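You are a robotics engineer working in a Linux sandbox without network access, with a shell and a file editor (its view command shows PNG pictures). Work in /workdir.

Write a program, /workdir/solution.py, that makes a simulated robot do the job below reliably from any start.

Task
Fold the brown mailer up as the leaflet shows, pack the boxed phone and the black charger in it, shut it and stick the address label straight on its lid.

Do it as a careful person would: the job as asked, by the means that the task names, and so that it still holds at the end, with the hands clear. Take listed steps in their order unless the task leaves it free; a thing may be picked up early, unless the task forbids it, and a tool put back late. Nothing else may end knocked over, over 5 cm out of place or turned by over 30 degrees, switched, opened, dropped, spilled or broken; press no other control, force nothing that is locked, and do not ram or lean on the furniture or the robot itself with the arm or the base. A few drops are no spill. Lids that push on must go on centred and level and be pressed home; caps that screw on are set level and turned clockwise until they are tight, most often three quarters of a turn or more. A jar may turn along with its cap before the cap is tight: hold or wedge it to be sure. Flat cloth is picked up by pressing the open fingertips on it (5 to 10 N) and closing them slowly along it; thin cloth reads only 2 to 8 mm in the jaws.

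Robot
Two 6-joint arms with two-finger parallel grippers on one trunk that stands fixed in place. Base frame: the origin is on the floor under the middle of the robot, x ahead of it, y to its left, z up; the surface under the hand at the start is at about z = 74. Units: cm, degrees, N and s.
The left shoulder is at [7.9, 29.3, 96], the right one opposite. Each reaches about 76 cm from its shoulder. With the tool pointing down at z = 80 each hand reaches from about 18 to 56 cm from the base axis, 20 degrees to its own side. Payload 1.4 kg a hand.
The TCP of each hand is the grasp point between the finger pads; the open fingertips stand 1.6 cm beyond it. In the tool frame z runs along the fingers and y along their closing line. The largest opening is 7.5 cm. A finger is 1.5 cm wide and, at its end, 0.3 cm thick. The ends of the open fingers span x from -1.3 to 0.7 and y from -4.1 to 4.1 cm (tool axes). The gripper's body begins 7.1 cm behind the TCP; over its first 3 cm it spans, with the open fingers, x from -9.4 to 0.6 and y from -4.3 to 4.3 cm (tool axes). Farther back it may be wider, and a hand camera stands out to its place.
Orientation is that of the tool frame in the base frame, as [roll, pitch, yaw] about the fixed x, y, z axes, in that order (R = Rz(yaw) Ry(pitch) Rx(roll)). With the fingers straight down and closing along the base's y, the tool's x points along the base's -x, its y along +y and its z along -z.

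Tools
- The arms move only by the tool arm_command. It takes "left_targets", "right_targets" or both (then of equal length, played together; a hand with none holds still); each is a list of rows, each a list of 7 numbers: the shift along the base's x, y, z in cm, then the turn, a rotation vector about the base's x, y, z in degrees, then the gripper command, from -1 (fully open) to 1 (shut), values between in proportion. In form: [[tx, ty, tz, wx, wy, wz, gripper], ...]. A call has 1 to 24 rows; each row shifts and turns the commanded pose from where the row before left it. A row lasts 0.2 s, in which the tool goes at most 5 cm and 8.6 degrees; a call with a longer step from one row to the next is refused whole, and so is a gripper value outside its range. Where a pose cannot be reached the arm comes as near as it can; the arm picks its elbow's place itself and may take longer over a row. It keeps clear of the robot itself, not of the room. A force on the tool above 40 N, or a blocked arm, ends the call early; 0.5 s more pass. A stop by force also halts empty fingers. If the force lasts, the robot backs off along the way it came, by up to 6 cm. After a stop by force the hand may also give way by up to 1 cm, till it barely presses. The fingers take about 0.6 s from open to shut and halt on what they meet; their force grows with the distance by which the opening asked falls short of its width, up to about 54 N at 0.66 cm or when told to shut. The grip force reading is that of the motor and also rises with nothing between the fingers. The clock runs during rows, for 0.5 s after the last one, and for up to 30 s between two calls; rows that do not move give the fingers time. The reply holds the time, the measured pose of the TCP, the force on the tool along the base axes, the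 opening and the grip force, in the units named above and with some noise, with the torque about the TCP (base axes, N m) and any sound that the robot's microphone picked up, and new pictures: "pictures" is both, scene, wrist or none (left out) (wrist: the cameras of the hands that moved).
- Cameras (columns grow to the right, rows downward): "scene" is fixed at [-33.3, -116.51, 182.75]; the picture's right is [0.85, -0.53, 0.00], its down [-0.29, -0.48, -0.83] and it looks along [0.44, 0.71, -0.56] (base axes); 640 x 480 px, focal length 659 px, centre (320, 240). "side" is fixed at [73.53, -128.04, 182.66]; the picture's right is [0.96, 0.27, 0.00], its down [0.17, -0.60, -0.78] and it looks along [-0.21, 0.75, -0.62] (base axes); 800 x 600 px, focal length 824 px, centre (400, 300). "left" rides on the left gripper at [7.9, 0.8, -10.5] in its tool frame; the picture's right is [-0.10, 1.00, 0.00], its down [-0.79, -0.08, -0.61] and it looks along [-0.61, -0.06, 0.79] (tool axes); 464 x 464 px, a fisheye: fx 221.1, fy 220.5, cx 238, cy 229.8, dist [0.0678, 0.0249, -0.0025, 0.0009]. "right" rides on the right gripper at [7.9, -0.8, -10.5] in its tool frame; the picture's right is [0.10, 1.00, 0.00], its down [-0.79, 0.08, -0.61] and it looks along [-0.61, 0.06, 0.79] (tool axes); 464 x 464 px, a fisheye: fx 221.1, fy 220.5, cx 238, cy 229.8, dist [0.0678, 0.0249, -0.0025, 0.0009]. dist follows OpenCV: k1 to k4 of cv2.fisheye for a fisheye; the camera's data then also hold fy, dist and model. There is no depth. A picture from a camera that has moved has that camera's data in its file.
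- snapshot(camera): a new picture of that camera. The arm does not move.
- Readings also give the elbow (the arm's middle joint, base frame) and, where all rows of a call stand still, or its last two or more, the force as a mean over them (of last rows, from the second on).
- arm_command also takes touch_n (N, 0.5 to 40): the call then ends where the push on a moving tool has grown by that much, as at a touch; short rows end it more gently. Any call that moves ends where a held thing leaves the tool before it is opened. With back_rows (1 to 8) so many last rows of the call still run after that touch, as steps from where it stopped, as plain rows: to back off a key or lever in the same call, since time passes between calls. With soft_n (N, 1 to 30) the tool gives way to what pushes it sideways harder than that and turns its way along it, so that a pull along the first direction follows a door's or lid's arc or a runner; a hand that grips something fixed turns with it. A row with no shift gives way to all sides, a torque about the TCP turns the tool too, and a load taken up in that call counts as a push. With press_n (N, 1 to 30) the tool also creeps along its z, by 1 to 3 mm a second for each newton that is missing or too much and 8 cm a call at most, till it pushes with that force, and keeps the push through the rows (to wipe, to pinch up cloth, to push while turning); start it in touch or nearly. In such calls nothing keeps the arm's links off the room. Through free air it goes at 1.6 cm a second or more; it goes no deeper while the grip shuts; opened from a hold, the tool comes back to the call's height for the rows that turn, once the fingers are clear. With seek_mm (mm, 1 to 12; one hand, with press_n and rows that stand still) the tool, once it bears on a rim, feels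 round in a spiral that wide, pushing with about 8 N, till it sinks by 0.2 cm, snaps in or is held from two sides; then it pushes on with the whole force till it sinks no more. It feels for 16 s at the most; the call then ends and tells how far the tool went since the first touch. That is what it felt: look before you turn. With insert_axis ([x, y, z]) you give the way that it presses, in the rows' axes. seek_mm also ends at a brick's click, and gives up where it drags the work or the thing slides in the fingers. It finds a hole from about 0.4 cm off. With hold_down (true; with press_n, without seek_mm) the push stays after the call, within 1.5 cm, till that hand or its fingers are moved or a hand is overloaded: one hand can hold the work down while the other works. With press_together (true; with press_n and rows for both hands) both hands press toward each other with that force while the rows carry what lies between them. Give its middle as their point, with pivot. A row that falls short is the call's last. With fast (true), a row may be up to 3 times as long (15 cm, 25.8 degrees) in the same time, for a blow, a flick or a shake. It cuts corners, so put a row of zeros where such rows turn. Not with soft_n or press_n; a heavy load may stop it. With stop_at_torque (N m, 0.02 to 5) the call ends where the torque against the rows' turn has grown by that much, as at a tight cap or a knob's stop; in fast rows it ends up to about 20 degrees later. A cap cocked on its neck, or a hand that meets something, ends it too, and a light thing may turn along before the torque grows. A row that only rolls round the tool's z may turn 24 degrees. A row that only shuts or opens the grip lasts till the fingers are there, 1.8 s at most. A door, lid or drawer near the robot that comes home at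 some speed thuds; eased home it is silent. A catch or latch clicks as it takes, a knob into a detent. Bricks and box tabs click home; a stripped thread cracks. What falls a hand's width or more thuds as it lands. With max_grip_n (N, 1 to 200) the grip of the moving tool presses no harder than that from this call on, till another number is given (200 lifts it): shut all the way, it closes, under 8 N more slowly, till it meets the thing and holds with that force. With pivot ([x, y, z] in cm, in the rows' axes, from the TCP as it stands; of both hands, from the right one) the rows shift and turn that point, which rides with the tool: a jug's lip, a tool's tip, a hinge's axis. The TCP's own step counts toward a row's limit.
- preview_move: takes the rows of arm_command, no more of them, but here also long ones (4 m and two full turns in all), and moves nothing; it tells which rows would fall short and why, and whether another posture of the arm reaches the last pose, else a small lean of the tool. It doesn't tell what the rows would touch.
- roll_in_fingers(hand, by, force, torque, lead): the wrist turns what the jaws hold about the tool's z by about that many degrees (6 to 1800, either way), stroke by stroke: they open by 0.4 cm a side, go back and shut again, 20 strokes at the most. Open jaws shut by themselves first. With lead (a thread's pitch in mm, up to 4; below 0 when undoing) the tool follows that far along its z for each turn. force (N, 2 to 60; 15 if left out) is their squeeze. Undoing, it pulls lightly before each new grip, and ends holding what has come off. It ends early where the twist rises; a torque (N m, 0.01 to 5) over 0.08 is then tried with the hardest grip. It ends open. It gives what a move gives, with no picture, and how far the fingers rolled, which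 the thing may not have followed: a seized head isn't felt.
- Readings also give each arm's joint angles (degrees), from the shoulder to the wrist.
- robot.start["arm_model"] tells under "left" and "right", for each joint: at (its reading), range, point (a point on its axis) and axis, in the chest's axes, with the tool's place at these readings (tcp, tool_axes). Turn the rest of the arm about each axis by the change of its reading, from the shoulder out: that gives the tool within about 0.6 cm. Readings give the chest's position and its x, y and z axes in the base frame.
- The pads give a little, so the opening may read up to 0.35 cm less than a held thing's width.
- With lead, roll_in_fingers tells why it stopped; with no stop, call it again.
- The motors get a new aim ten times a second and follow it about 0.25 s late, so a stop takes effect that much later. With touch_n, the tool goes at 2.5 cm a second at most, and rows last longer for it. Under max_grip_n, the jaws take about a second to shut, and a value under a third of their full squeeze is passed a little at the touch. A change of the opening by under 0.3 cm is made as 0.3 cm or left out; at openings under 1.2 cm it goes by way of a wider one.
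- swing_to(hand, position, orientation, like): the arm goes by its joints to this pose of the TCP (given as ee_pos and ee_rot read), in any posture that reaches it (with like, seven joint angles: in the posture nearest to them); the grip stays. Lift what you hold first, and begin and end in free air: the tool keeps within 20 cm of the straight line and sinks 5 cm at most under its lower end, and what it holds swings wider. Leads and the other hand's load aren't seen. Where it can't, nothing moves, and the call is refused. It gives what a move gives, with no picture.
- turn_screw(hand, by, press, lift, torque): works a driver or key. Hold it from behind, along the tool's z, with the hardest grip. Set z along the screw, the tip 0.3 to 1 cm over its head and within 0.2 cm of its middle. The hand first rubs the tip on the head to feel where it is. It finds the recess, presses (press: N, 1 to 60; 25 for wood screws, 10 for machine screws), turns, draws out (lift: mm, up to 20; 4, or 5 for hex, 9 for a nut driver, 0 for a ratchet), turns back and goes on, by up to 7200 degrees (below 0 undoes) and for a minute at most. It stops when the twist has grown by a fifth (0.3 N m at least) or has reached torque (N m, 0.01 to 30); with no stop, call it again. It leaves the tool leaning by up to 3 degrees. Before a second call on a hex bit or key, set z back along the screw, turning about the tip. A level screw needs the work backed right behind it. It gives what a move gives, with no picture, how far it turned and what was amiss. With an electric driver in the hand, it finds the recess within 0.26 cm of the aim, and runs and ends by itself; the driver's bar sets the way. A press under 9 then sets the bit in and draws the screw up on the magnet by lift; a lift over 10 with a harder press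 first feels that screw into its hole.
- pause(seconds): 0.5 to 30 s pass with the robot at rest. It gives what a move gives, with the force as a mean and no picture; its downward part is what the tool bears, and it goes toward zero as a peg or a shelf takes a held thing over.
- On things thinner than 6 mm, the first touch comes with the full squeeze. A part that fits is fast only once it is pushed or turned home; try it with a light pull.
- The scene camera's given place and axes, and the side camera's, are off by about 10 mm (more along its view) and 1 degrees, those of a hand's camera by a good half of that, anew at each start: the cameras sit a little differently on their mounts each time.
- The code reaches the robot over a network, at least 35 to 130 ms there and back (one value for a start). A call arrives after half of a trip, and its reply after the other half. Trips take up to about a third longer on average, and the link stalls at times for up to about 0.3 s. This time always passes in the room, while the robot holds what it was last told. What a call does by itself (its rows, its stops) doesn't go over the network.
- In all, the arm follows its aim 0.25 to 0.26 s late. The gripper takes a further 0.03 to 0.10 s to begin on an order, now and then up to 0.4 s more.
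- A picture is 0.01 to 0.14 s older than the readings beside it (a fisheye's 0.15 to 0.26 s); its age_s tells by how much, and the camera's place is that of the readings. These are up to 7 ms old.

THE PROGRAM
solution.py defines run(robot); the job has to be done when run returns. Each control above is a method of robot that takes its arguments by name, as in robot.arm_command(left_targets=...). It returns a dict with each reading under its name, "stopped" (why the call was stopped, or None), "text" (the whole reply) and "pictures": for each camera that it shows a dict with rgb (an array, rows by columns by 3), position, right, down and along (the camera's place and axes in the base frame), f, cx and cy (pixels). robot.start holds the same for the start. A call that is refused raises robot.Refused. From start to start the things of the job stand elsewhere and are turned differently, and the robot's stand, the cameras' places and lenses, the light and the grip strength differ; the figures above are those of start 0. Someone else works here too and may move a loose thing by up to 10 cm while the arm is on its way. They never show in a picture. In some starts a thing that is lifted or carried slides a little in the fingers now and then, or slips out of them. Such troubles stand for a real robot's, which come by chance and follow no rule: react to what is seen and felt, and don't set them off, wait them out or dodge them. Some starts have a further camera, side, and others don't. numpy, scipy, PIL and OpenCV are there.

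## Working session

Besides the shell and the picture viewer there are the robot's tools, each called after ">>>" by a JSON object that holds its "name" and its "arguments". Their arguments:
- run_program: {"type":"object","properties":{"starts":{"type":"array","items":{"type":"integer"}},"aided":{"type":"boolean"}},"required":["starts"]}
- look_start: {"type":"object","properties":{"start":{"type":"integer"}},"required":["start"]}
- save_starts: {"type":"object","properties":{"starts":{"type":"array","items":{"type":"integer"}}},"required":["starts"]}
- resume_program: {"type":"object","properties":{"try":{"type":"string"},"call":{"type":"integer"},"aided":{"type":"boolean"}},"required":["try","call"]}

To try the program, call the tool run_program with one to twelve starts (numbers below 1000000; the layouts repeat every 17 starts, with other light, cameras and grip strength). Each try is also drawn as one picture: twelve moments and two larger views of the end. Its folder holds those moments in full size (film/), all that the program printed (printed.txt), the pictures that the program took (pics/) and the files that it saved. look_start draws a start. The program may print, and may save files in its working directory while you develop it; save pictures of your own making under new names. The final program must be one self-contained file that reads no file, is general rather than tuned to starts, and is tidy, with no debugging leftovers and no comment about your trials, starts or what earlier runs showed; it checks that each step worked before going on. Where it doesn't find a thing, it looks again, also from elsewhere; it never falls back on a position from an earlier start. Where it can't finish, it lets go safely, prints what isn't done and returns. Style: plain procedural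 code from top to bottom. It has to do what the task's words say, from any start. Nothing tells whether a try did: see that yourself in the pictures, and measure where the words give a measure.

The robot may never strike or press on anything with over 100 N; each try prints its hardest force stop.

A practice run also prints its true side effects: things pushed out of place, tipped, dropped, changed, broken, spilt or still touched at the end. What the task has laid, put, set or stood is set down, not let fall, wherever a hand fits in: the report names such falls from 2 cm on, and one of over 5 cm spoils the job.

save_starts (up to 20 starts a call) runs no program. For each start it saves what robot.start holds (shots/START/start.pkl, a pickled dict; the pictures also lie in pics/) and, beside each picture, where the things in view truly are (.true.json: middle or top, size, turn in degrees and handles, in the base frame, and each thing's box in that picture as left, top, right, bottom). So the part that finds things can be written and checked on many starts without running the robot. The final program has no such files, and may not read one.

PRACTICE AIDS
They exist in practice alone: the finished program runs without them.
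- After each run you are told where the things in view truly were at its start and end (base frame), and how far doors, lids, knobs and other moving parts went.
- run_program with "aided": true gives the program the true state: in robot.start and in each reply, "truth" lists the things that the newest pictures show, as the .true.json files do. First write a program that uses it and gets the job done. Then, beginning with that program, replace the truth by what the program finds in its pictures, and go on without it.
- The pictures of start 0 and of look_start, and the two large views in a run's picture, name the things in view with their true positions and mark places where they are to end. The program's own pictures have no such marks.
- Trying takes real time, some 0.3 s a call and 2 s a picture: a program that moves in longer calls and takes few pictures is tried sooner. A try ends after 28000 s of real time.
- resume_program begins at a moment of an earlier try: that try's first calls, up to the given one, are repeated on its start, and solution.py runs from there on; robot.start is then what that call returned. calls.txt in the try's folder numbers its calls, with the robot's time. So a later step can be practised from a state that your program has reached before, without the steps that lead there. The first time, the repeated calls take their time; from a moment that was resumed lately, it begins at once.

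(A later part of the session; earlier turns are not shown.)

```bash
cd /workdir; ls; ls src tmp | head -80; wc -l src/*.py harness.py steps.py lib.py
```

```text
__pycache__
dev.py
dry.py
harness.py
kin.py
lib.py
pics
resume_from
runs
shots
solution.py
src
start0
steps.py
tmp
src:
__pycache__
p1_math.py
p2_arm.py
p3_see.py
p3b_find.py
p4_calib.py
p5_survey.py
p6_handle.py
p7_fold.py
p9_main.py

tmp:
a.png
avg.pkl
b.png
c1.py
d.py
f1.py
f2.py
f3.py
f4.py
fit_hb.py
fit_hh.py
fits.pkl
g1.py
k1.py
k2.py
k3.py
k4.py
k5.py
k6.py
k7.py
kd.pkl
km.pkl
kx.pkl
m1.py
m2.py
m3.py
m4.py
m5.py
mont.py
o1.py
o2.py
o3.py
r.py
rv.py
s014.py
s026.py
s032.py
s035.py
surveys.pkl
sv18.pkl
sv21.pkl
sv25.pkl
sv28.pkl
sv31.pkl
sv33.pkl
t.py
t1.py
t2.py
t3.py
v.py
   67 src/p1_math.py
  196 src/p2_arm.py
  274 src/p3_see.py
   91 src/p3b_find.py
  123 src/p4_calib.py
   91 src/p5_survey.py
  213 src/p6_handle.py
  243 src/p7_fold.py
   57 src/p9_main.py
   82 harness.py
  321 steps.py
   87 lib.py
 1845 total
```

```bash
cd /workdir; cat src/p1_math.py src/p2_arm.py
```

```text
import re
from types import SimpleNamespace

import cv2
import numpy as np

HANDS = ('left', 'right')
SIDE = {'left': 1, 'right': -1}
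OTHER = {'left': 'right', 'right': 'left'}
TABLE = 74.0
UP = np.array([0., 0., 1.])

S = SimpleNamespace()


# ---------------------------------------------------------------- rotations

def vec(*values):
    return np.array(values, float)


def unit(v):
    return v / (np.linalg.norm(v, axis=-1, keepdims=True) + 1e-12)


def cos_sin(degrees):
    return np.cos(np.radians(degrees)), np.sin(np.radians(degrees))


def rot(w):
    """The matrix of a rotation vector in degrees."""
    return cv2.Rodrigues(np.radians(np.asarray(w, float)))[0]


def rotvec(R):
    return np.degrees(cv2.Rodrigues(np.ascontiguousarray(R))[0].ravel())


def rot_x(a):
    return rot((a, 0, 0))


def rot_y(a):
    return rot((0, a, 0))


def rot_z(a):
    return rot((0, 0, a))


def heading(R):
    return float(np.degrees(np.arctan2(R[1, 0], R[0, 0])))


def wrapped(angle, period=360):
    return (angle + period / 2) % period - period / 2


def tool_axes(along, camera_side):
    """The tool's frame from the way its fingers point and the side its camera is on."""
    z = unit(vec(*along))
    x = unit(vec(*camera_side) - z * (z @ camera_side))
    return np.array([x, np.cross(z, x), z]).T


class Trouble(Exception):
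    """A step did not go as planned."""
from p1_math import *


# ---------------------------------------------------------------- the arms

JOINTS = [0, 1, 3, 4, 5, 6]
STIFFNESS = vec(72, 70, 80, 12, 10.5, 10.5)  # N m per radian
TIP = 1.6
OPEN = 7.5
STAND = vec(15.1, 86)  # the front and the top of the robot's stand
GRIPPER = np.array([(x, side * y, z, radius) for side in (1, -1) for x, y, z, radius in (
    (0, 0, -0.7, 1.4), (9.3, 0, -12.2, 2.1), (-7.8, 2.6, -8.2, 3), (-0.8, 2.2, -7.1, 2.9), (-3.3, 0, -13.3, 3.8),
    (-3.1, 0, -18, 3.5), (-8.1, 0, -12.1, 2.7))])  # as balls in the tool's frame


def set_up(robot):
    start = robot.start
    S.robot, S.reading, S.heard, S.pinching = robot, start, '', None
    S.arm, S.error, S.command, S.astray = {}, {}, {}, dict.fromkeys(HANDS, False)
    for hand in HANDS:
        model, chest = start['arm_model'][hand], vec(*start['chest position'])
        u, _, vt = np.linalg.svd(np.array(model['tool_axes']).T)
        S.arm[hand] = SimpleNamespace(
            zero=np.array(model['at'])[JOINTS], limits=(np.array(model['range'])[JOINTS] + (1, -1)).T,
            points=np.array(model['point'])[JOINTS] + chest, axes=unit(np.array(model['axis'])[JOINTS]),
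            tcp=chest + model['tcp'], R=u @ vt)
        S.error[hand] = np.zeros(15)  # joint offsets, shift of the shoulder, shift and turn of the camera
        S.command[hand] = (*read_pose(hand), read_opening(hand))


def read_pose(hand):
    roll, pitch, yaw = S.reading[hand + '_ee_rot']
    return vec(*S.reading[hand + '_ee_pos']), rot_z(yaw) @ rot_y(pitch) @ rot_x(roll)


def read_joints(hand):
    return np.array(S.reading[hand + '_joint angles'], float)[JOINTS]


def read_opening(hand):
    return float(np.clip(S.reading[hand + '_gripper_width'], 0, OPEN))


def forward(hand, q):
    """TCP, tool frame, joint places and joint axes at these joint angles."""
    arm = S.arm[hand]
    R, t, points, axes = np.eye(3), np.zeros(3), [], []
    for point, axis, angle in zip(arm.points, arm.axes, q - arm.zero):
        points.append(R @ point + t)
        axes.append(R @ axis)
        R = R @ rot(axis * angle)
        t = points[-1] - R @ point
    return R @ arm.tcp + t, R @ arm.R, np.array(points), np.array(axes)


def inverse(hand, point, R, lever):
    """The joint readings that truly put the end of a lever in the tool's frame on a point. Where the
    joints cannot give the frame R as well, the tool leans. Also returns the misses in cm and degrees."""
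    arm, offset, point = S.arm[hand], S.error[hand][:6], point - S.error[hand][6:9]
    q = arm.zero.copy()
    for weight in [15] * 20 + [3] * 20:
        tcp, frame, points, axes = forward(hand, q + offset)
        end, twist = tcp + frame @ lever, rotvec(R @ frame.T)
        miss = np.r_[point - end, weight * np.radians(twist)]
        if np.linalg.norm(miss) < 0.01:
            break
        J = np.r_[np.cross(axes, end - points).T, weight * axes.T]
        J[:, np.where(J.T @ miss > 0, q >= arm.limits[1], q <= arm.limits[0])] = 0
        step = np.degrees(np.linalg.solve(J.T @ J + 0.3 * np.eye(6), J.T @ miss))
        q = np.clip(q + step * 25 / max(25, abs(step).max()), *arm.limits)
    return q, np.linalg.norm(miss[:3]), np.linalg.norm(twist)


def corrected(hand, q, p, R, error):
    """Where the tool truly is when it is read at (p, R)."""
    read, true = forward(hand, q), forward(hand, q + error[:6])
    return p + true[0] - read[0] + error[6:9], true[1] @ read[1].T @ R


def true_pose(hand):
    return corrected(hand, read_joints(hand), *read_pose(hand), S.error[hand])


def goal(hand, point, R, opening=0., finger=0., force=None, give=15):
    """The command that puts a fingertip (finger = 1 or -1 along the tool's y, 0 for between the two)
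    on a point, the tool leaning by up to `give` degrees if it must. The soft joints are wound up
    beyond that pose so that the tip pushes with `force`."""
    q, miss, lean = inverse(hand, point, R, vec(0, finger * opening / 2, TIP))
    if miss > 0.5 or lean > give:
        raise Trouble(f'the {hand} hand cannot reach {np.round(point)}')
    if force is not None:
        _, _, points, axes = forward(hand, q + S.error[hand][:6])
        torque = np.cross(axes, point - points) @ force / 100
        q = np.clip(q + np.degrees(torque / STIFFNESS), *S.arm[hand].limits)
    return *forward(hand, q)[:2], opening


def shifted(command, shift, opening=None):
    return command[0] + shift, command[1], command[2] if opening is None else opening


def turned(command, pivot, turn):
    return pivot + rot(turn) @ (command[0] - pivot), rot(turn) @ command[1], command[2]


def stand_gap(command):
    """How far the gripper keeps from the robot's own stand."""
    centres = command[0] + GRIPPER[:, :3] @ command[1].T
    beyond = centres[:, ::2] - STAND
    return (np.linalg.norm(np.maximum(beyond, 0), axis=1) + np.minimum(beyond.max(1), 0) - GRIPPER[:, 3]).min()


def off_the_stand(command):
    for _ in range(20):
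        if stand_gap(command) < 0.6:
            command = turned(command, command[0] + command[1][:, 2] * TIP, (0, 2, 0))
    return command


def toward(start, end, distance, angle):
    """The command that leaves `start` for `end` by at most so many cm and degrees."""
    shift, twist = end[0] - start[0], rotvec(end[1] @ start[1].T)
    shift = unit(shift) * min(distance, np.linalg.norm(shift))
    twist = unit(twist) * min(angle, np.linalg.norm(twist))
    return start[0] + shift, rot(twist) @ start[1], end[2]


def apart(a, b):
    return vec(np.linalg.norm(b[0] - a[0]), np.linalg.norm(rotvec(b[1] @ a[1].T)))


def rows_along(start, way, speed, turn):
    """Commands at most `speed` cm and `turn` degrees apart that lead through a list of commands."""
    rows = []
    for a, b in zip([start] + way, way):
        count = max(1, int(np.ceil(max(apart(a, b) / (speed, turn)))))
        rows += [off_the_stand(toward(a, b, *apart(a, b) * k / count)) for k in range(1, count + 1)]
    return rows


def play(ways, options):
    """Sends one call's rows, keeps track of the commanded poses and returns how many rows ran."""
    sent, targets = {hand: [S.command[hand]] for hand in ways}, {}
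    for hand, rows in sent.items():
        for wanted in ways[hand]:
            rows.append(toward(rows[-1], wanted, 4.95, 8.55))
        targets[hand + '_targets'] = [
            [*map(float, b[0] - a[0]), *map(float, rotvec(b[1] @ a[1].T)), float(1 - 2 * b[2] / OPEN)]
            for a, b in zip(rows, rows[1:])]
    S.reading = S.robot.arm_command(**targets, **options)
    S.heard += S.reading.get('heard') or ''
    stopped = S.reading['stopped']
    short = {key.split()[0]: text for key, text in S.reading.items() if 'out of reach' in key}
    ended = re.search(r'row (\d+)', stopped or ''.join(short.values()))
    for hand, rows in sent.items():
        ran = min(int(ended[1]), len(rows) - 1) if ended else len(rows) - 1
        lack = re.search(r'short by ([\d.]+) cm and ([\d.]+)', short.get(hand, ''))
        pose = toward(rows[ran], rows[ran - 1], float(lack[1]), float(lack[2])) if lack else rows[ran]
        S.command[hand] = (*(read_pose(hand) if stopped else pose[:2]), rows[ran][2])
        S.astray[hand] |= bool(stopped or hand in short)
    if stopped and 'left the tool' not in stopped:
        raise Trouble(stopped)
    return ran


def move(ways, speed=3., turn=8., rest=0, **options):
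    """Leads each hand through its list of commands; `rest` rows at the end stand still."""
    ways = {hand: rows_along(S.command[hand], way, speed, turn) for hand, way in ways.items()}
    count = max(map(len, ways.values())) + rest
    ways = {hand: way + way[-1:] * (count - len(way)) for hand, way in ways.items()}
    done = 0
    while done < count:
        done += play({hand: way[done:done + 24] for hand, way in ways.items()}, options)
    for hand, way in ways.items():
        if S.astray[hand] and not S.reading['stopped'] and apart(S.command[hand], way[-1])[0] > 3:
            raise Trouble(f'the {hand} hand did not get to its place')


def travel(ways, **options):
    """A quick move that ends in free air, where what the hand sags is made up for from then on."""
    move(ways, speed=4.8, turn=8.2, rest=2, **options)
    for hand in ways:
        command, reading = S.command[hand], (*read_pose(hand), S.command[hand][2])
        lag = apart(command, reading)
        if lag[0] > 3 and not S.astray[hand]:
            raise Trouble(f'the {hand} hand is held up')
        S.command[hand] = toward(command, reading, *lag * (1 if S.astray[hand] else 0.3))
        S.astray[hand] = False


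def go(hand, *way, **options):
    move({hand: list(way)}, **options)


def grip(hand, opening, **options):
    go(hand, shifted(S.command[hand], 0, opening), rest=3, **options)
```

```bash
cd /workdir; cat src/p3_see.py src/p3b_find.py
```

```text
from p2_arm import *


# ---------------------------------------------------------------- cameras

def project(view, points):
    """Pixels of points given in the base frame."""
    X = (points - view.position) @ view.axes
    radius = np.hypot(X[..., 0], X[..., 1]) + 1e-9
    angle = np.minimum(np.arctan2(radius, X[..., 2]), 1.4)
    bent = angle * np.polyval(view.lens, angle ** 2)
    return view.centre + view.focal * X[..., :2] * (bent / radius)[..., None]


def rays(view, pixels):
    xy = (np.asarray(pixels, float) - view.centre) / view.focal
    bent = np.linalg.norm(xy, axis=-1, keepdims=True) + 1e-9
    angle = bent
    for _ in range(12):
        angle = bent / np.polyval(view.lens, angle ** 2)
    return np.concatenate([np.sin(angle) * xy / bent, np.cos(angle)], -1) @ view.axes.T


def sample(image, pixels):
    flat = pixels.reshape(len(pixels), -1, 2).astype(np.float32)
    values = cv2.remap(image, flat[..., 0], flat[..., 1], cv2.INTER_LINEAR)
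    return values.reshape(pixels.shape[:-1] + image.shape[2:])


def disc(radius):
    return cv2.getStructuringElement(cv2.MORPH_ELLIPSE, (2 * radius + 1,) * 2)


def ramp(x, low, high):
    return np.clip((x - low) / (high - low), 0, 1)


def table_grid(height, cell):
    """Points over the bench; rows run along x and columns along y."""
    xs, ys = np.arange(0, 100, cell), np.arange(-75, 75, cell)
    return np.stack(np.broadcast_arrays(xs[:, None], ys[None], TABLE + height), -1)


def make_view(picture):
    """A hand camera's picture as brightness, brownness and greenness against the bench's wood, all
    logarithmic. `open` is where the hand itself is not; `clear` leaves out other dark things too."""
    u, _, vt = np.linalg.svd(np.array([picture['right'], picture['down'], picture['along']]).T)
    view = SimpleNamespace(
        position=vec(*picture['position']), axes=u @ vt, centre=vec(picture['cx'], picture['cy']),
        focal=vec(picture['f'], picture['fy']), lens=[*picture['dist'][::-1], 1])
    log = np.log(cv2.GaussianBlur(picture['rgb'].astype(np.float32), (0, 0), 0.7) + 4)
    tones = np.dstack([log.mean(2), log[..., 0] - log[..., 2], log[..., 1] - log[..., 2]])
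    smooth = cv2.GaussianBlur(tones, (0, 0), 1.5)
    view.open = np.zeros(log.shape[:2], np.float32)
    cv2.circle(view.open[4:-4, 4:-4], np.round(view.centre - 4).astype(int), round(1.22 * picture['f']), 1, -1)
    pixels = project(view, table_grid(0, 1.)[20:70, 35:125])
    bench = sample(smooth, pixels)[sample(view.open, pixels) > 0.9]
    bench = bench[bench[:, 0] > np.percentile(bench[:, 0], 90) - 0.7]
    wood = np.median(bench[abs(bench[:, 1] - np.percentile(bench[:, 1], 80)) < 0.08], 0)
    view.tones, smooth = tones - wood, smooth - wood
    dark = ((smooth[..., 0] < -0.55) & (smooth[..., 1] < -0.35)).astype(np.uint8)
    view.clear = view.open * (1 - cv2.dilate(cv2.morphologyEx(dark, cv2.MORPH_OPEN, disc(3)), disc(3)))
    return view


# ---------------------------------------------------------------- the mailer's shape
# Mailer frame: origin on the table under the middle of the base, u toward the lid, v to the left.
# The base and the back wall both hinge on the crease between them, which stays on the table.

CARD = 0.3
DEPTH, WIDTH, HEIGHT = 5.39, 9.83, 6.48
EAR_V, WING_V, LID_LENGTH = 9.5, 8.68, 10.52
LID_U = DEPTH + HEIGHT


def symmetric(half, flip):
    return half + [(flip[0] * u, flip[1] * v) for u, v in half[::-1]]


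def mailer_panels():
    """name: (parent, direction from the crease outward, distance of the crease, outline)."""
    about_u, about_v = (1, -1), (-1, 1)
    ear = [(5.7, EAR_V), (5.7, 14.2), (6.1, 14.6), (10.1, 14.6), (11.55, 12.1), (11.7, EAR_V)]
    wing = [(12.2, WING_V), (12.45, 10.0), (13.35, 11.5), (14.7, 12.9), (16.5, 14.27), (19.75, 14.27),
            (21.7, WING_V)]
    panels = {
        'base': (None, (-1, 0), -DEPTH, symmetric([(-DEPTH, WIDTH), (DEPTH, WIDTH)], about_u)),
        'front': ('base', (-1, 0), DEPTH, symmetric(
            [(-DEPTH, EAR_V), (-LID_U, EAR_V), (-LID_U, 1.1), (-11.1, 0.8), (-10.8, 0.01)], about_u)),
        'back': (None, (1, 0), DEPTH, symmetric([(DEPTH, EAR_V), (LID_U, EAR_V)], about_u)),
        'lid': ('back', (1, 0), LID_U, symmetric([(LID_U, WING_V), (22.39, WING_V)], about_u)),
        'flap': ('lid', (1, 0), 22.39, symmetric([(22.39, 8.3), (27.0, 8.15), (27.9, 7.6), (28.25, 6.7)], about_u)),
    }
    for hand, side in SIDE.items():
        for name, parent, crease, outline in (
                ('front ear', 'front', EAR_V, [(-u, v) for u, v in ear]),
                ('back ear', 'back', EAR_V, ear),
                ('wing', 'lid', WING_V, wing),
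                ('wall', 'base', WIDTH, symmetric([(DEPTH, WIDTH), (DEPTH, 16.33)], about_v)),
                ('rim', hand + ' wall', 16.33, symmetric([(5.0, 16.33), (5.0, 17.0)], about_v)),
                ('liner', hand + ' rim', 17.0, symmetric([(5.0, 17.0), (4.75, 23.42)], about_v))):
            panels[f'{hand} {name}'] = (parent, (0, side), crease, [(u, side * v) for u, v in outline])
    return panels


PANELS = mailer_panels()
NAMES = list(PANELS)


def hangs_on(name, ancestor):
    return name is not None and (name == ancestor or hangs_on(PANELS[name][0], ancestor))


CARRIED = {ancestor: np.array([hangs_on(name, ancestor) for name in NAMES]) for ancestor in NAMES}


def panel_map():
    """Which panel lies where in the flat blank, 20 cells to the cm; -1 where there is none."""
    cells = np.full((1200, 1200), -1, np.int16)
    for index, (_, _, _, outline) in enumerate(PANELS.values()):
        cv2.fillPoly(cells, [np.round((np.array(outline)[:, ::-1] + 30) * 320).astype(np.int32)], index, shift=4)
    return cells


PANEL_MAP = panel_map()


def panel_at(flat):
    cell = np.clip(np.round((flat[..., :2] + 30) * 20), 0, 1199).astype(int)
    return PANEL_MAP[cell[..., 0], cell[..., 1]]


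def mailer_edges():
    """Short pieces of all edges: (panel, middle, half tangent, outward normal, is a crease)."""
    def on_crease(index, point):
        _, out, crease, _ = PANELS[NAMES[index]]
        return index >= 0 and abs(point[:2] @ out - crease) < 0.01

    pieces = []
    for index, (_, _, _, outline) in enumerate(PANELS.values()):
        corners = np.c_[outline, np.zeros(len(outline))]
        for a, b in zip(corners, np.roll(corners, -1, 0)):
            count = int(round(np.linalg.norm(b - a) / 1.3))
            out = unit(np.cross(b - a, UP)) * np.sign(cv2.contourArea(corners[:, :2].astype(np.float32), True))
            for k in range(count):
                middle = a + (b - a) * (k + 0.5) / count
                if on_crease(index, middle) or not on_crease(panel_at(middle + 0.1 * out), middle):
                    pieces.append((index, middle, (b - a) / count / 2, out, on_crease(index, middle)))
    for u in (-3.4, -2.3, 2.3, 3.4):
        for v, out in ((8.9, 1), (9.45, -1), (-8.9, -1), (-9.45, 1)):
            pieces.append((0, vec(u, v, 0), vec(0.5, 0, 0), vec(0, out, 0), False))
    return [np.array(column) for column in zip(*pieces)]


EDGES = mailer_edges()


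def panel_frames(origin, axes, folds):
    """Turn and shift that take each panel from the flat blank to its place."""
    frames = {None: (axes, origin + axes[:, 2] * CARD / 2)}
    for name, (parent, out, crease, _) in PANELS.items():
        R, t = frames[parent]
        out = vec(*out, 0)
        turn = rot(vec(out[1], -out[0], 0) * folds.get(name, 0))
        frames[name] = (R @ turn, t + R @ (out - turn @ out) * crease)
    return np.array([frames[n][0] for n in NAMES]), np.array([frames[n][1] for n in NAMES])


def placed_edges(origin, axes, folds, eye):
    """The pieces of the mailer's edges that show from a point: (panel, middle, half tangent, normal)."""
    R, t = panel_frames(origin, axes, folds)
    panel, middle, half, out, crease = EDGES
    middle, half, out = (np.einsum('nij,nj->ni', R[panel], x) for x in (middle, half, out))
    middle = middle + t[panel]
    sight = unit(eye - middle)
    facing = np.sum(sight * R[panel, :, 2], 1)
    lift = R[panel, :, 2] * (np.sign(facing) * CARD / 2)[:, None]
    folded = np.array([abs(folds.get(name, 0)) > 45 for name in NAMES])[panel]
    near = ~crease | folded
    far = ~crease & (np.sum(sight * out, 1) > 0.25)
    pick = np.r_[np.flatnonzero(near), np.flatnonzero(far)]
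    points = np.r_[(middle + lift * ~crease[:, None])[near], (middle - lift)[far]]
    local, eyes = np.einsum('pnj,pji->pni', points - t[:, None], R), np.einsum('pj,pji->pi', eye - t, R)[:, None]
    share = local[..., 2] / (local[..., 2] - eyes[..., 2] + 1e-9)
    hidden = (panel_at(local + share[..., None] * (eyes - local)) == np.arange(len(NAMES))[:, None])
    hidden &= (share > 0) & (share < 1) & (abs(local[..., 2]) > 0.2)
    shown = ~hidden.any(0)
    return panel[pick][shown], points[shown], half[pick][shown], out[pick][shown]


# ---------------------------------------------------------------- fitting edges

CHANCE = 0.35  # an edge backed less than this counts against a guess


def edge_marks(view, points, halves, reach, patch=None):
    """Where the picture has edges across each piece, up to `reach` pixels off. Given the image of
    a patch, only where that ends, to the left of the pieces."""
    pixels = project(view, points)
    along = project(view, points + halves) - pixels
    normals = unit(along[:, ::-1] * (1, -1))
    steps = np.arange(-reach - 2, reach + 3)
    grid = (pixels[:, None, None] + normals[:, None, None] * steps[:, None, None]
            + along[:, None, None] * np.linspace(-0.8, 0.8, 5)[:, None])
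    profile = sample(view.tones if patch is None else patch, grid).mean(2)
    fall = profile[:, :-2] - profile[:, 2:]
    slope = np.hypot(0.5 * fall[..., 0], 0.9 * fall[..., 1]) if patch is None else np.maximum(0.15 * fall, 0)
    before, here, after = slope[:, :-2], slope[:, 1:-1], slope[:, 2:]
    clear = sample(view.clear if patch is None else view.open, grid[:, 2:-2, 2]) > 0.5
    strength = np.where((here > before) & (here >= after) & clear, here ** 2 / (here ** 2 + 0.03 ** 2), 0)
    offsets = steps[2:-2] + np.clip((after - before) / (4 * here - 2 * before - 2 * after + 1e-9), -0.5, 0.5)
    weight = clear[:, reach] * np.clip(np.linalg.norm(along, axis=1) / 2 - 0.2, 0, 1)
    return normals, offsets, strength * weight[:, None] ** 0.5, weight


def pose_jacobian(view, points, normals, pivot):
    """How far each piece moves across itself, in pixels, per cm of shift and degree of turn."""
    pixels = project(view, points)
    shift = np.stack([np.sum((project(view, points + 0.01 * e) - pixels) * normals, 1) * 100 for e in np.eye(3)], 1)
    return np.c_[shift, np.radians(np.cross(points - pivot, shift))]


def pull_to_edges(J, offsets, strength, information, gap, widths):
    """The step that best lays the pieces on edges, given a prior that is `gap` away."""
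    step = np.zeros(J.shape[1])
    for width in widths:
        weight = strength * np.exp(-0.5 * ((offsets - (J @ step)[:, None]) / width) ** 2)
        total = weight.sum(1)
        aim = (weight * offsets).sum(1) / (total + 1e-9)
        trust = total / (total + 0.2) / (2 * width) ** 2
        firmness = (J.T * trust) @ J + information
        step = np.linalg.solve(firmness, (J.T * trust) @ aim + information @ gap)
    return step, firmness


def support(offsets, strength, width=1.0):
    return (strength * np.exp(-0.5 * (offsets / width) ** 2)).max(1)


def fit_mailer(views, mailer, pose_slack, camera_slack, fold_slack=None, reach=14):
    """Lays the mailer's edges on those in the pictures. The slacks say how far its pose, each
    camera's pose and the named folds may be off. Returns the mailer and the adjusted views."""
    fold_slack = fold_slack or {}
    free = 6 + len(fold_slack)
    information = np.diag(np.r_[pose_slack, list(fold_slack.values()), np.tile(camera_slack, len(views))] ** -2.)
    views = [SimpleNamespace(**vars(view)) for view in views]
    origin, axes, folds = mailer.origin, mailer.axes, dict(mailer.folds)
    total = np.zeros(len(information))
    for width, last in ((reach / 2.2, reach / 6), (reach / 5, 1.1), (1.3, 0.8), (0.8, 0.8)):
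        R, t = panel_frames(origin, axes, folds)
        blocks = []
        for k, view in enumerate(views):
            panel, points, halves, _ = placed_edges(origin, axes, folds, view.position)
            normals, offsets, strength, weight = edge_marks(view, points, halves, int(2.2 * width + 1.5))
            J = np.zeros((len(points), len(total)))
            J[:, :6] = pose_jacobian(view, points, normals, origin)
            J[:, free + 6 * k:free + 6 * k + 6] = -pose_jacobian(view, points, normals, view.position)
            for column, name in enumerate(fold_slack, 6):
                index, (out_u, out_v), crease = NAMES.index(name), *PANELS[name][1:3]
                hinge, axis = t[index] + R[index] @ vec(out_u, out_v, 0) * crease, R[index] @ vec(out_v, -out_u, 0)
                J[:, column] = np.radians(np.sum(np.cross(axis, points - hinge) * J[:, :3], 1)) * CARRIED[name][panel]
            blocks.append((J, offsets, strength, weight))
        J, offsets, strength, weight = map(np.concatenate, zip(*blocks))
        step, firmness = pull_to_edges(J, offsets, strength, information, -total, np.geomspace(width, last, 6))
        total += step
        origin, axes = origin + step[:3], rot(step[3:6]) @ axes
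        for name, change in zip(fold_slack, step[6:]):
            folds[name] = folds.get(name, 0) + change
        for view, change in zip(views, step[free:].reshape(-1, 6)):
            view.position, view.axes = view.position + change[:3], rot(change[3:]) @ view.axes
    backing = support(offsets, strength)
    return SimpleNamespace(
        origin=origin, axes=axes, folds=folds, firmness=firmness, score=weight @ (backing - CHANCE),
        match=weight @ backing / (weight.sum() + 1e-9), seen=weight.sum()), views
from p3_see import *


# ---------------------------------------------------------------- finding things

SIZE = {'phone': vec(13.2, 5.8, 1.7), 'charger': vec(4.75, 3.8, 2.1), 'label': vec(9.2, 9.6, 0)}
FEEDER_TOP = 7.5
LEVEL = vec(1, 1, 1e-3, 1e-3, 1e-3, 1)  # times a slack: what a thing that lies flat is free to do


def lying(x, y, yaw, height=0.):
    return SimpleNamespace(origin=vec(x, y, TABLE + height), axes=rot_z(yaw), folds={})


def from_above(view, image, height, cell):
    return sample((image * view.open).astype(np.float32), project(view, table_grid(height, cell)))


def patches(view):
    """How much each pixel looks like anything but wood, card or the blue mat; like white; like black."""
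    light, brown, green = view.tones.transpose(2, 0, 1)
    mat = ramp(green, -0.42, -0.5) * ramp(brown, -0.9, -1.1)
    foreign = np.maximum(ramp(brown, -0.15, -0.3), ramp(light, -0.7, -0.9)) * (1 - mat)
    white = ramp(light - 1.5 * brown, 0.45, 0.8) * ramp(light, -0.45, -0.3) * (1 - mat)
    return foreign, white, foreign * ramp(light, -0.15, -0.35)


def likely_places(view, images, stencils, height, cell, yaws):
    """The best places (score, x, y, yaw) for stencils laid over images that are seen from above."""
    grid, maps = table_grid(height, cell), [from_above(view, image, height, cell) for image in images]
    cells = np.stack(np.mgrid[-32:33, -32:33], -1) * cell
    places = []
    for yaw in yaws:
        score = sum(cv2.filter2D(layer, -1, stencil.astype(np.float32), borderType=cv2.BORDER_CONSTANT)
                    for layer, stencil in zip(maps, stencils(cells @ rot_z(yaw)[:2, :2])))
        best = np.unravel_index(score.argmax(), score.shape)
        places.append((score[best], *grid[best][:2], yaw))
    return sorted(places, reverse=True)


def blank_guesses(view):
    """Places where the table shows a patch of the blank's shape that is less brown than the wood."""
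    def stencils(cells):
        inside = (panel_at(cells) >= 0).astype(np.float32)
        return inside - cv2.GaussianBlur(inside, (0, 0), 2.5), -0.02 * inside

    brown = view.tones[..., 1]
    images = np.clip(-0.1 - brown, -0.1, 0.1) * (brown > -0.33) * view.clear, (brown < -0.33) * view.clear
    return [lying(*place[1:]) for place in likely_places(view, images, stencils, CARD, 1., range(-180, 180, 6))[:5]]


def box_corners(size):
    return np.array([(x, y, z) for x in (-0.5, 0.5) for y in (-0.5, 0.5) for z in (0, 1)]) * size


def fit_outline(view, patch, corners, thing, slack, widths=(6, 3, 2, 1.5)):
    """Lays the outline of a convex thing on that of a patch, which may be a little too fat or thin."""
    origin, axes, total = thing.origin, thing.axes, np.zeros(7)
    for width in widths:
        points = origin + corners @ axes.T
        hull = points[cv2.convexHull(project(view, points).astype(np.float32), returnPoints=False).ravel()]
        edges = np.roll(hull, -1, 0) - hull
        points = (hull[:, None] + edges[:, None] * np.linspace(0.15, 0.85, 6)[:, None]).reshape(-1, 3)
        normals, offsets, strength, weight = edge_marks(
            view, points, np.repeat(edges / 14, 6, 0), int(2.2 * width + 2.5), patch)
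        J, offsets = np.c_[pose_jacobian(view, points, normals, origin), np.ones(len(points))], offsets - total[6]
        step, _ = pull_to_edges(J, offsets, strength, np.diag(np.r_[slack, 1] ** -2.), -total, [width] * 5)
        origin, axes, total = origin + step[:3], rot(step[3:6]) @ axes, total + step
    return SimpleNamespace(origin=origin, axes=axes, seen=weight.mean(),
                           match=weight @ support(offsets, strength, 1.5) / (weight.sum() + 1e-9))


def find(name, view):
    """The phone, the charger or the label on its feeder, with a score that is near 1 for a good sight.
    The label's x axis points away from the robot, to the end that sticks on the feeder."""
    size, (foreign, white, black) = SIZE[name], patches(view)

    def stencils(cells):
        outside = (abs(cells) - size[:2] / 2).max(-1) - size[2] / 2
        inside, around = outside < -size[2] / 2, (outside > 0.7) & (outside < 2.7)
        return inside / inside.sum(), around / around.sum()

    images = {'phone': (white, -foreign), 'charger': (black, -1.5 * ramp(view.tones[..., 1], -0.15, -0.3)),
              'label': (white, np.minimum(black, 0.7) - 2 * white - 0.3)}[name]
    foot = FEEDER_TOP if name == 'label' else 0
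    (score, x, y, yaw), = likely_places(view, images, stencils, foot + size[2] * 0.7, 0.5, range(-90, 90, 6))[:1]
    thing = lying(x, y, wrapped(yaw, 90 if name == 'label' else 180), foot)
    thing = fit_outline(view, white if name == 'label' else foreign, box_corners(size), thing,
                        LEVEL * vec(2, 2, 1, 1, 1, 15))
    thing.score = min(score / 0.7, 1) * thing.match * min(thing.seen / 0.6, 1)
    return thing
```

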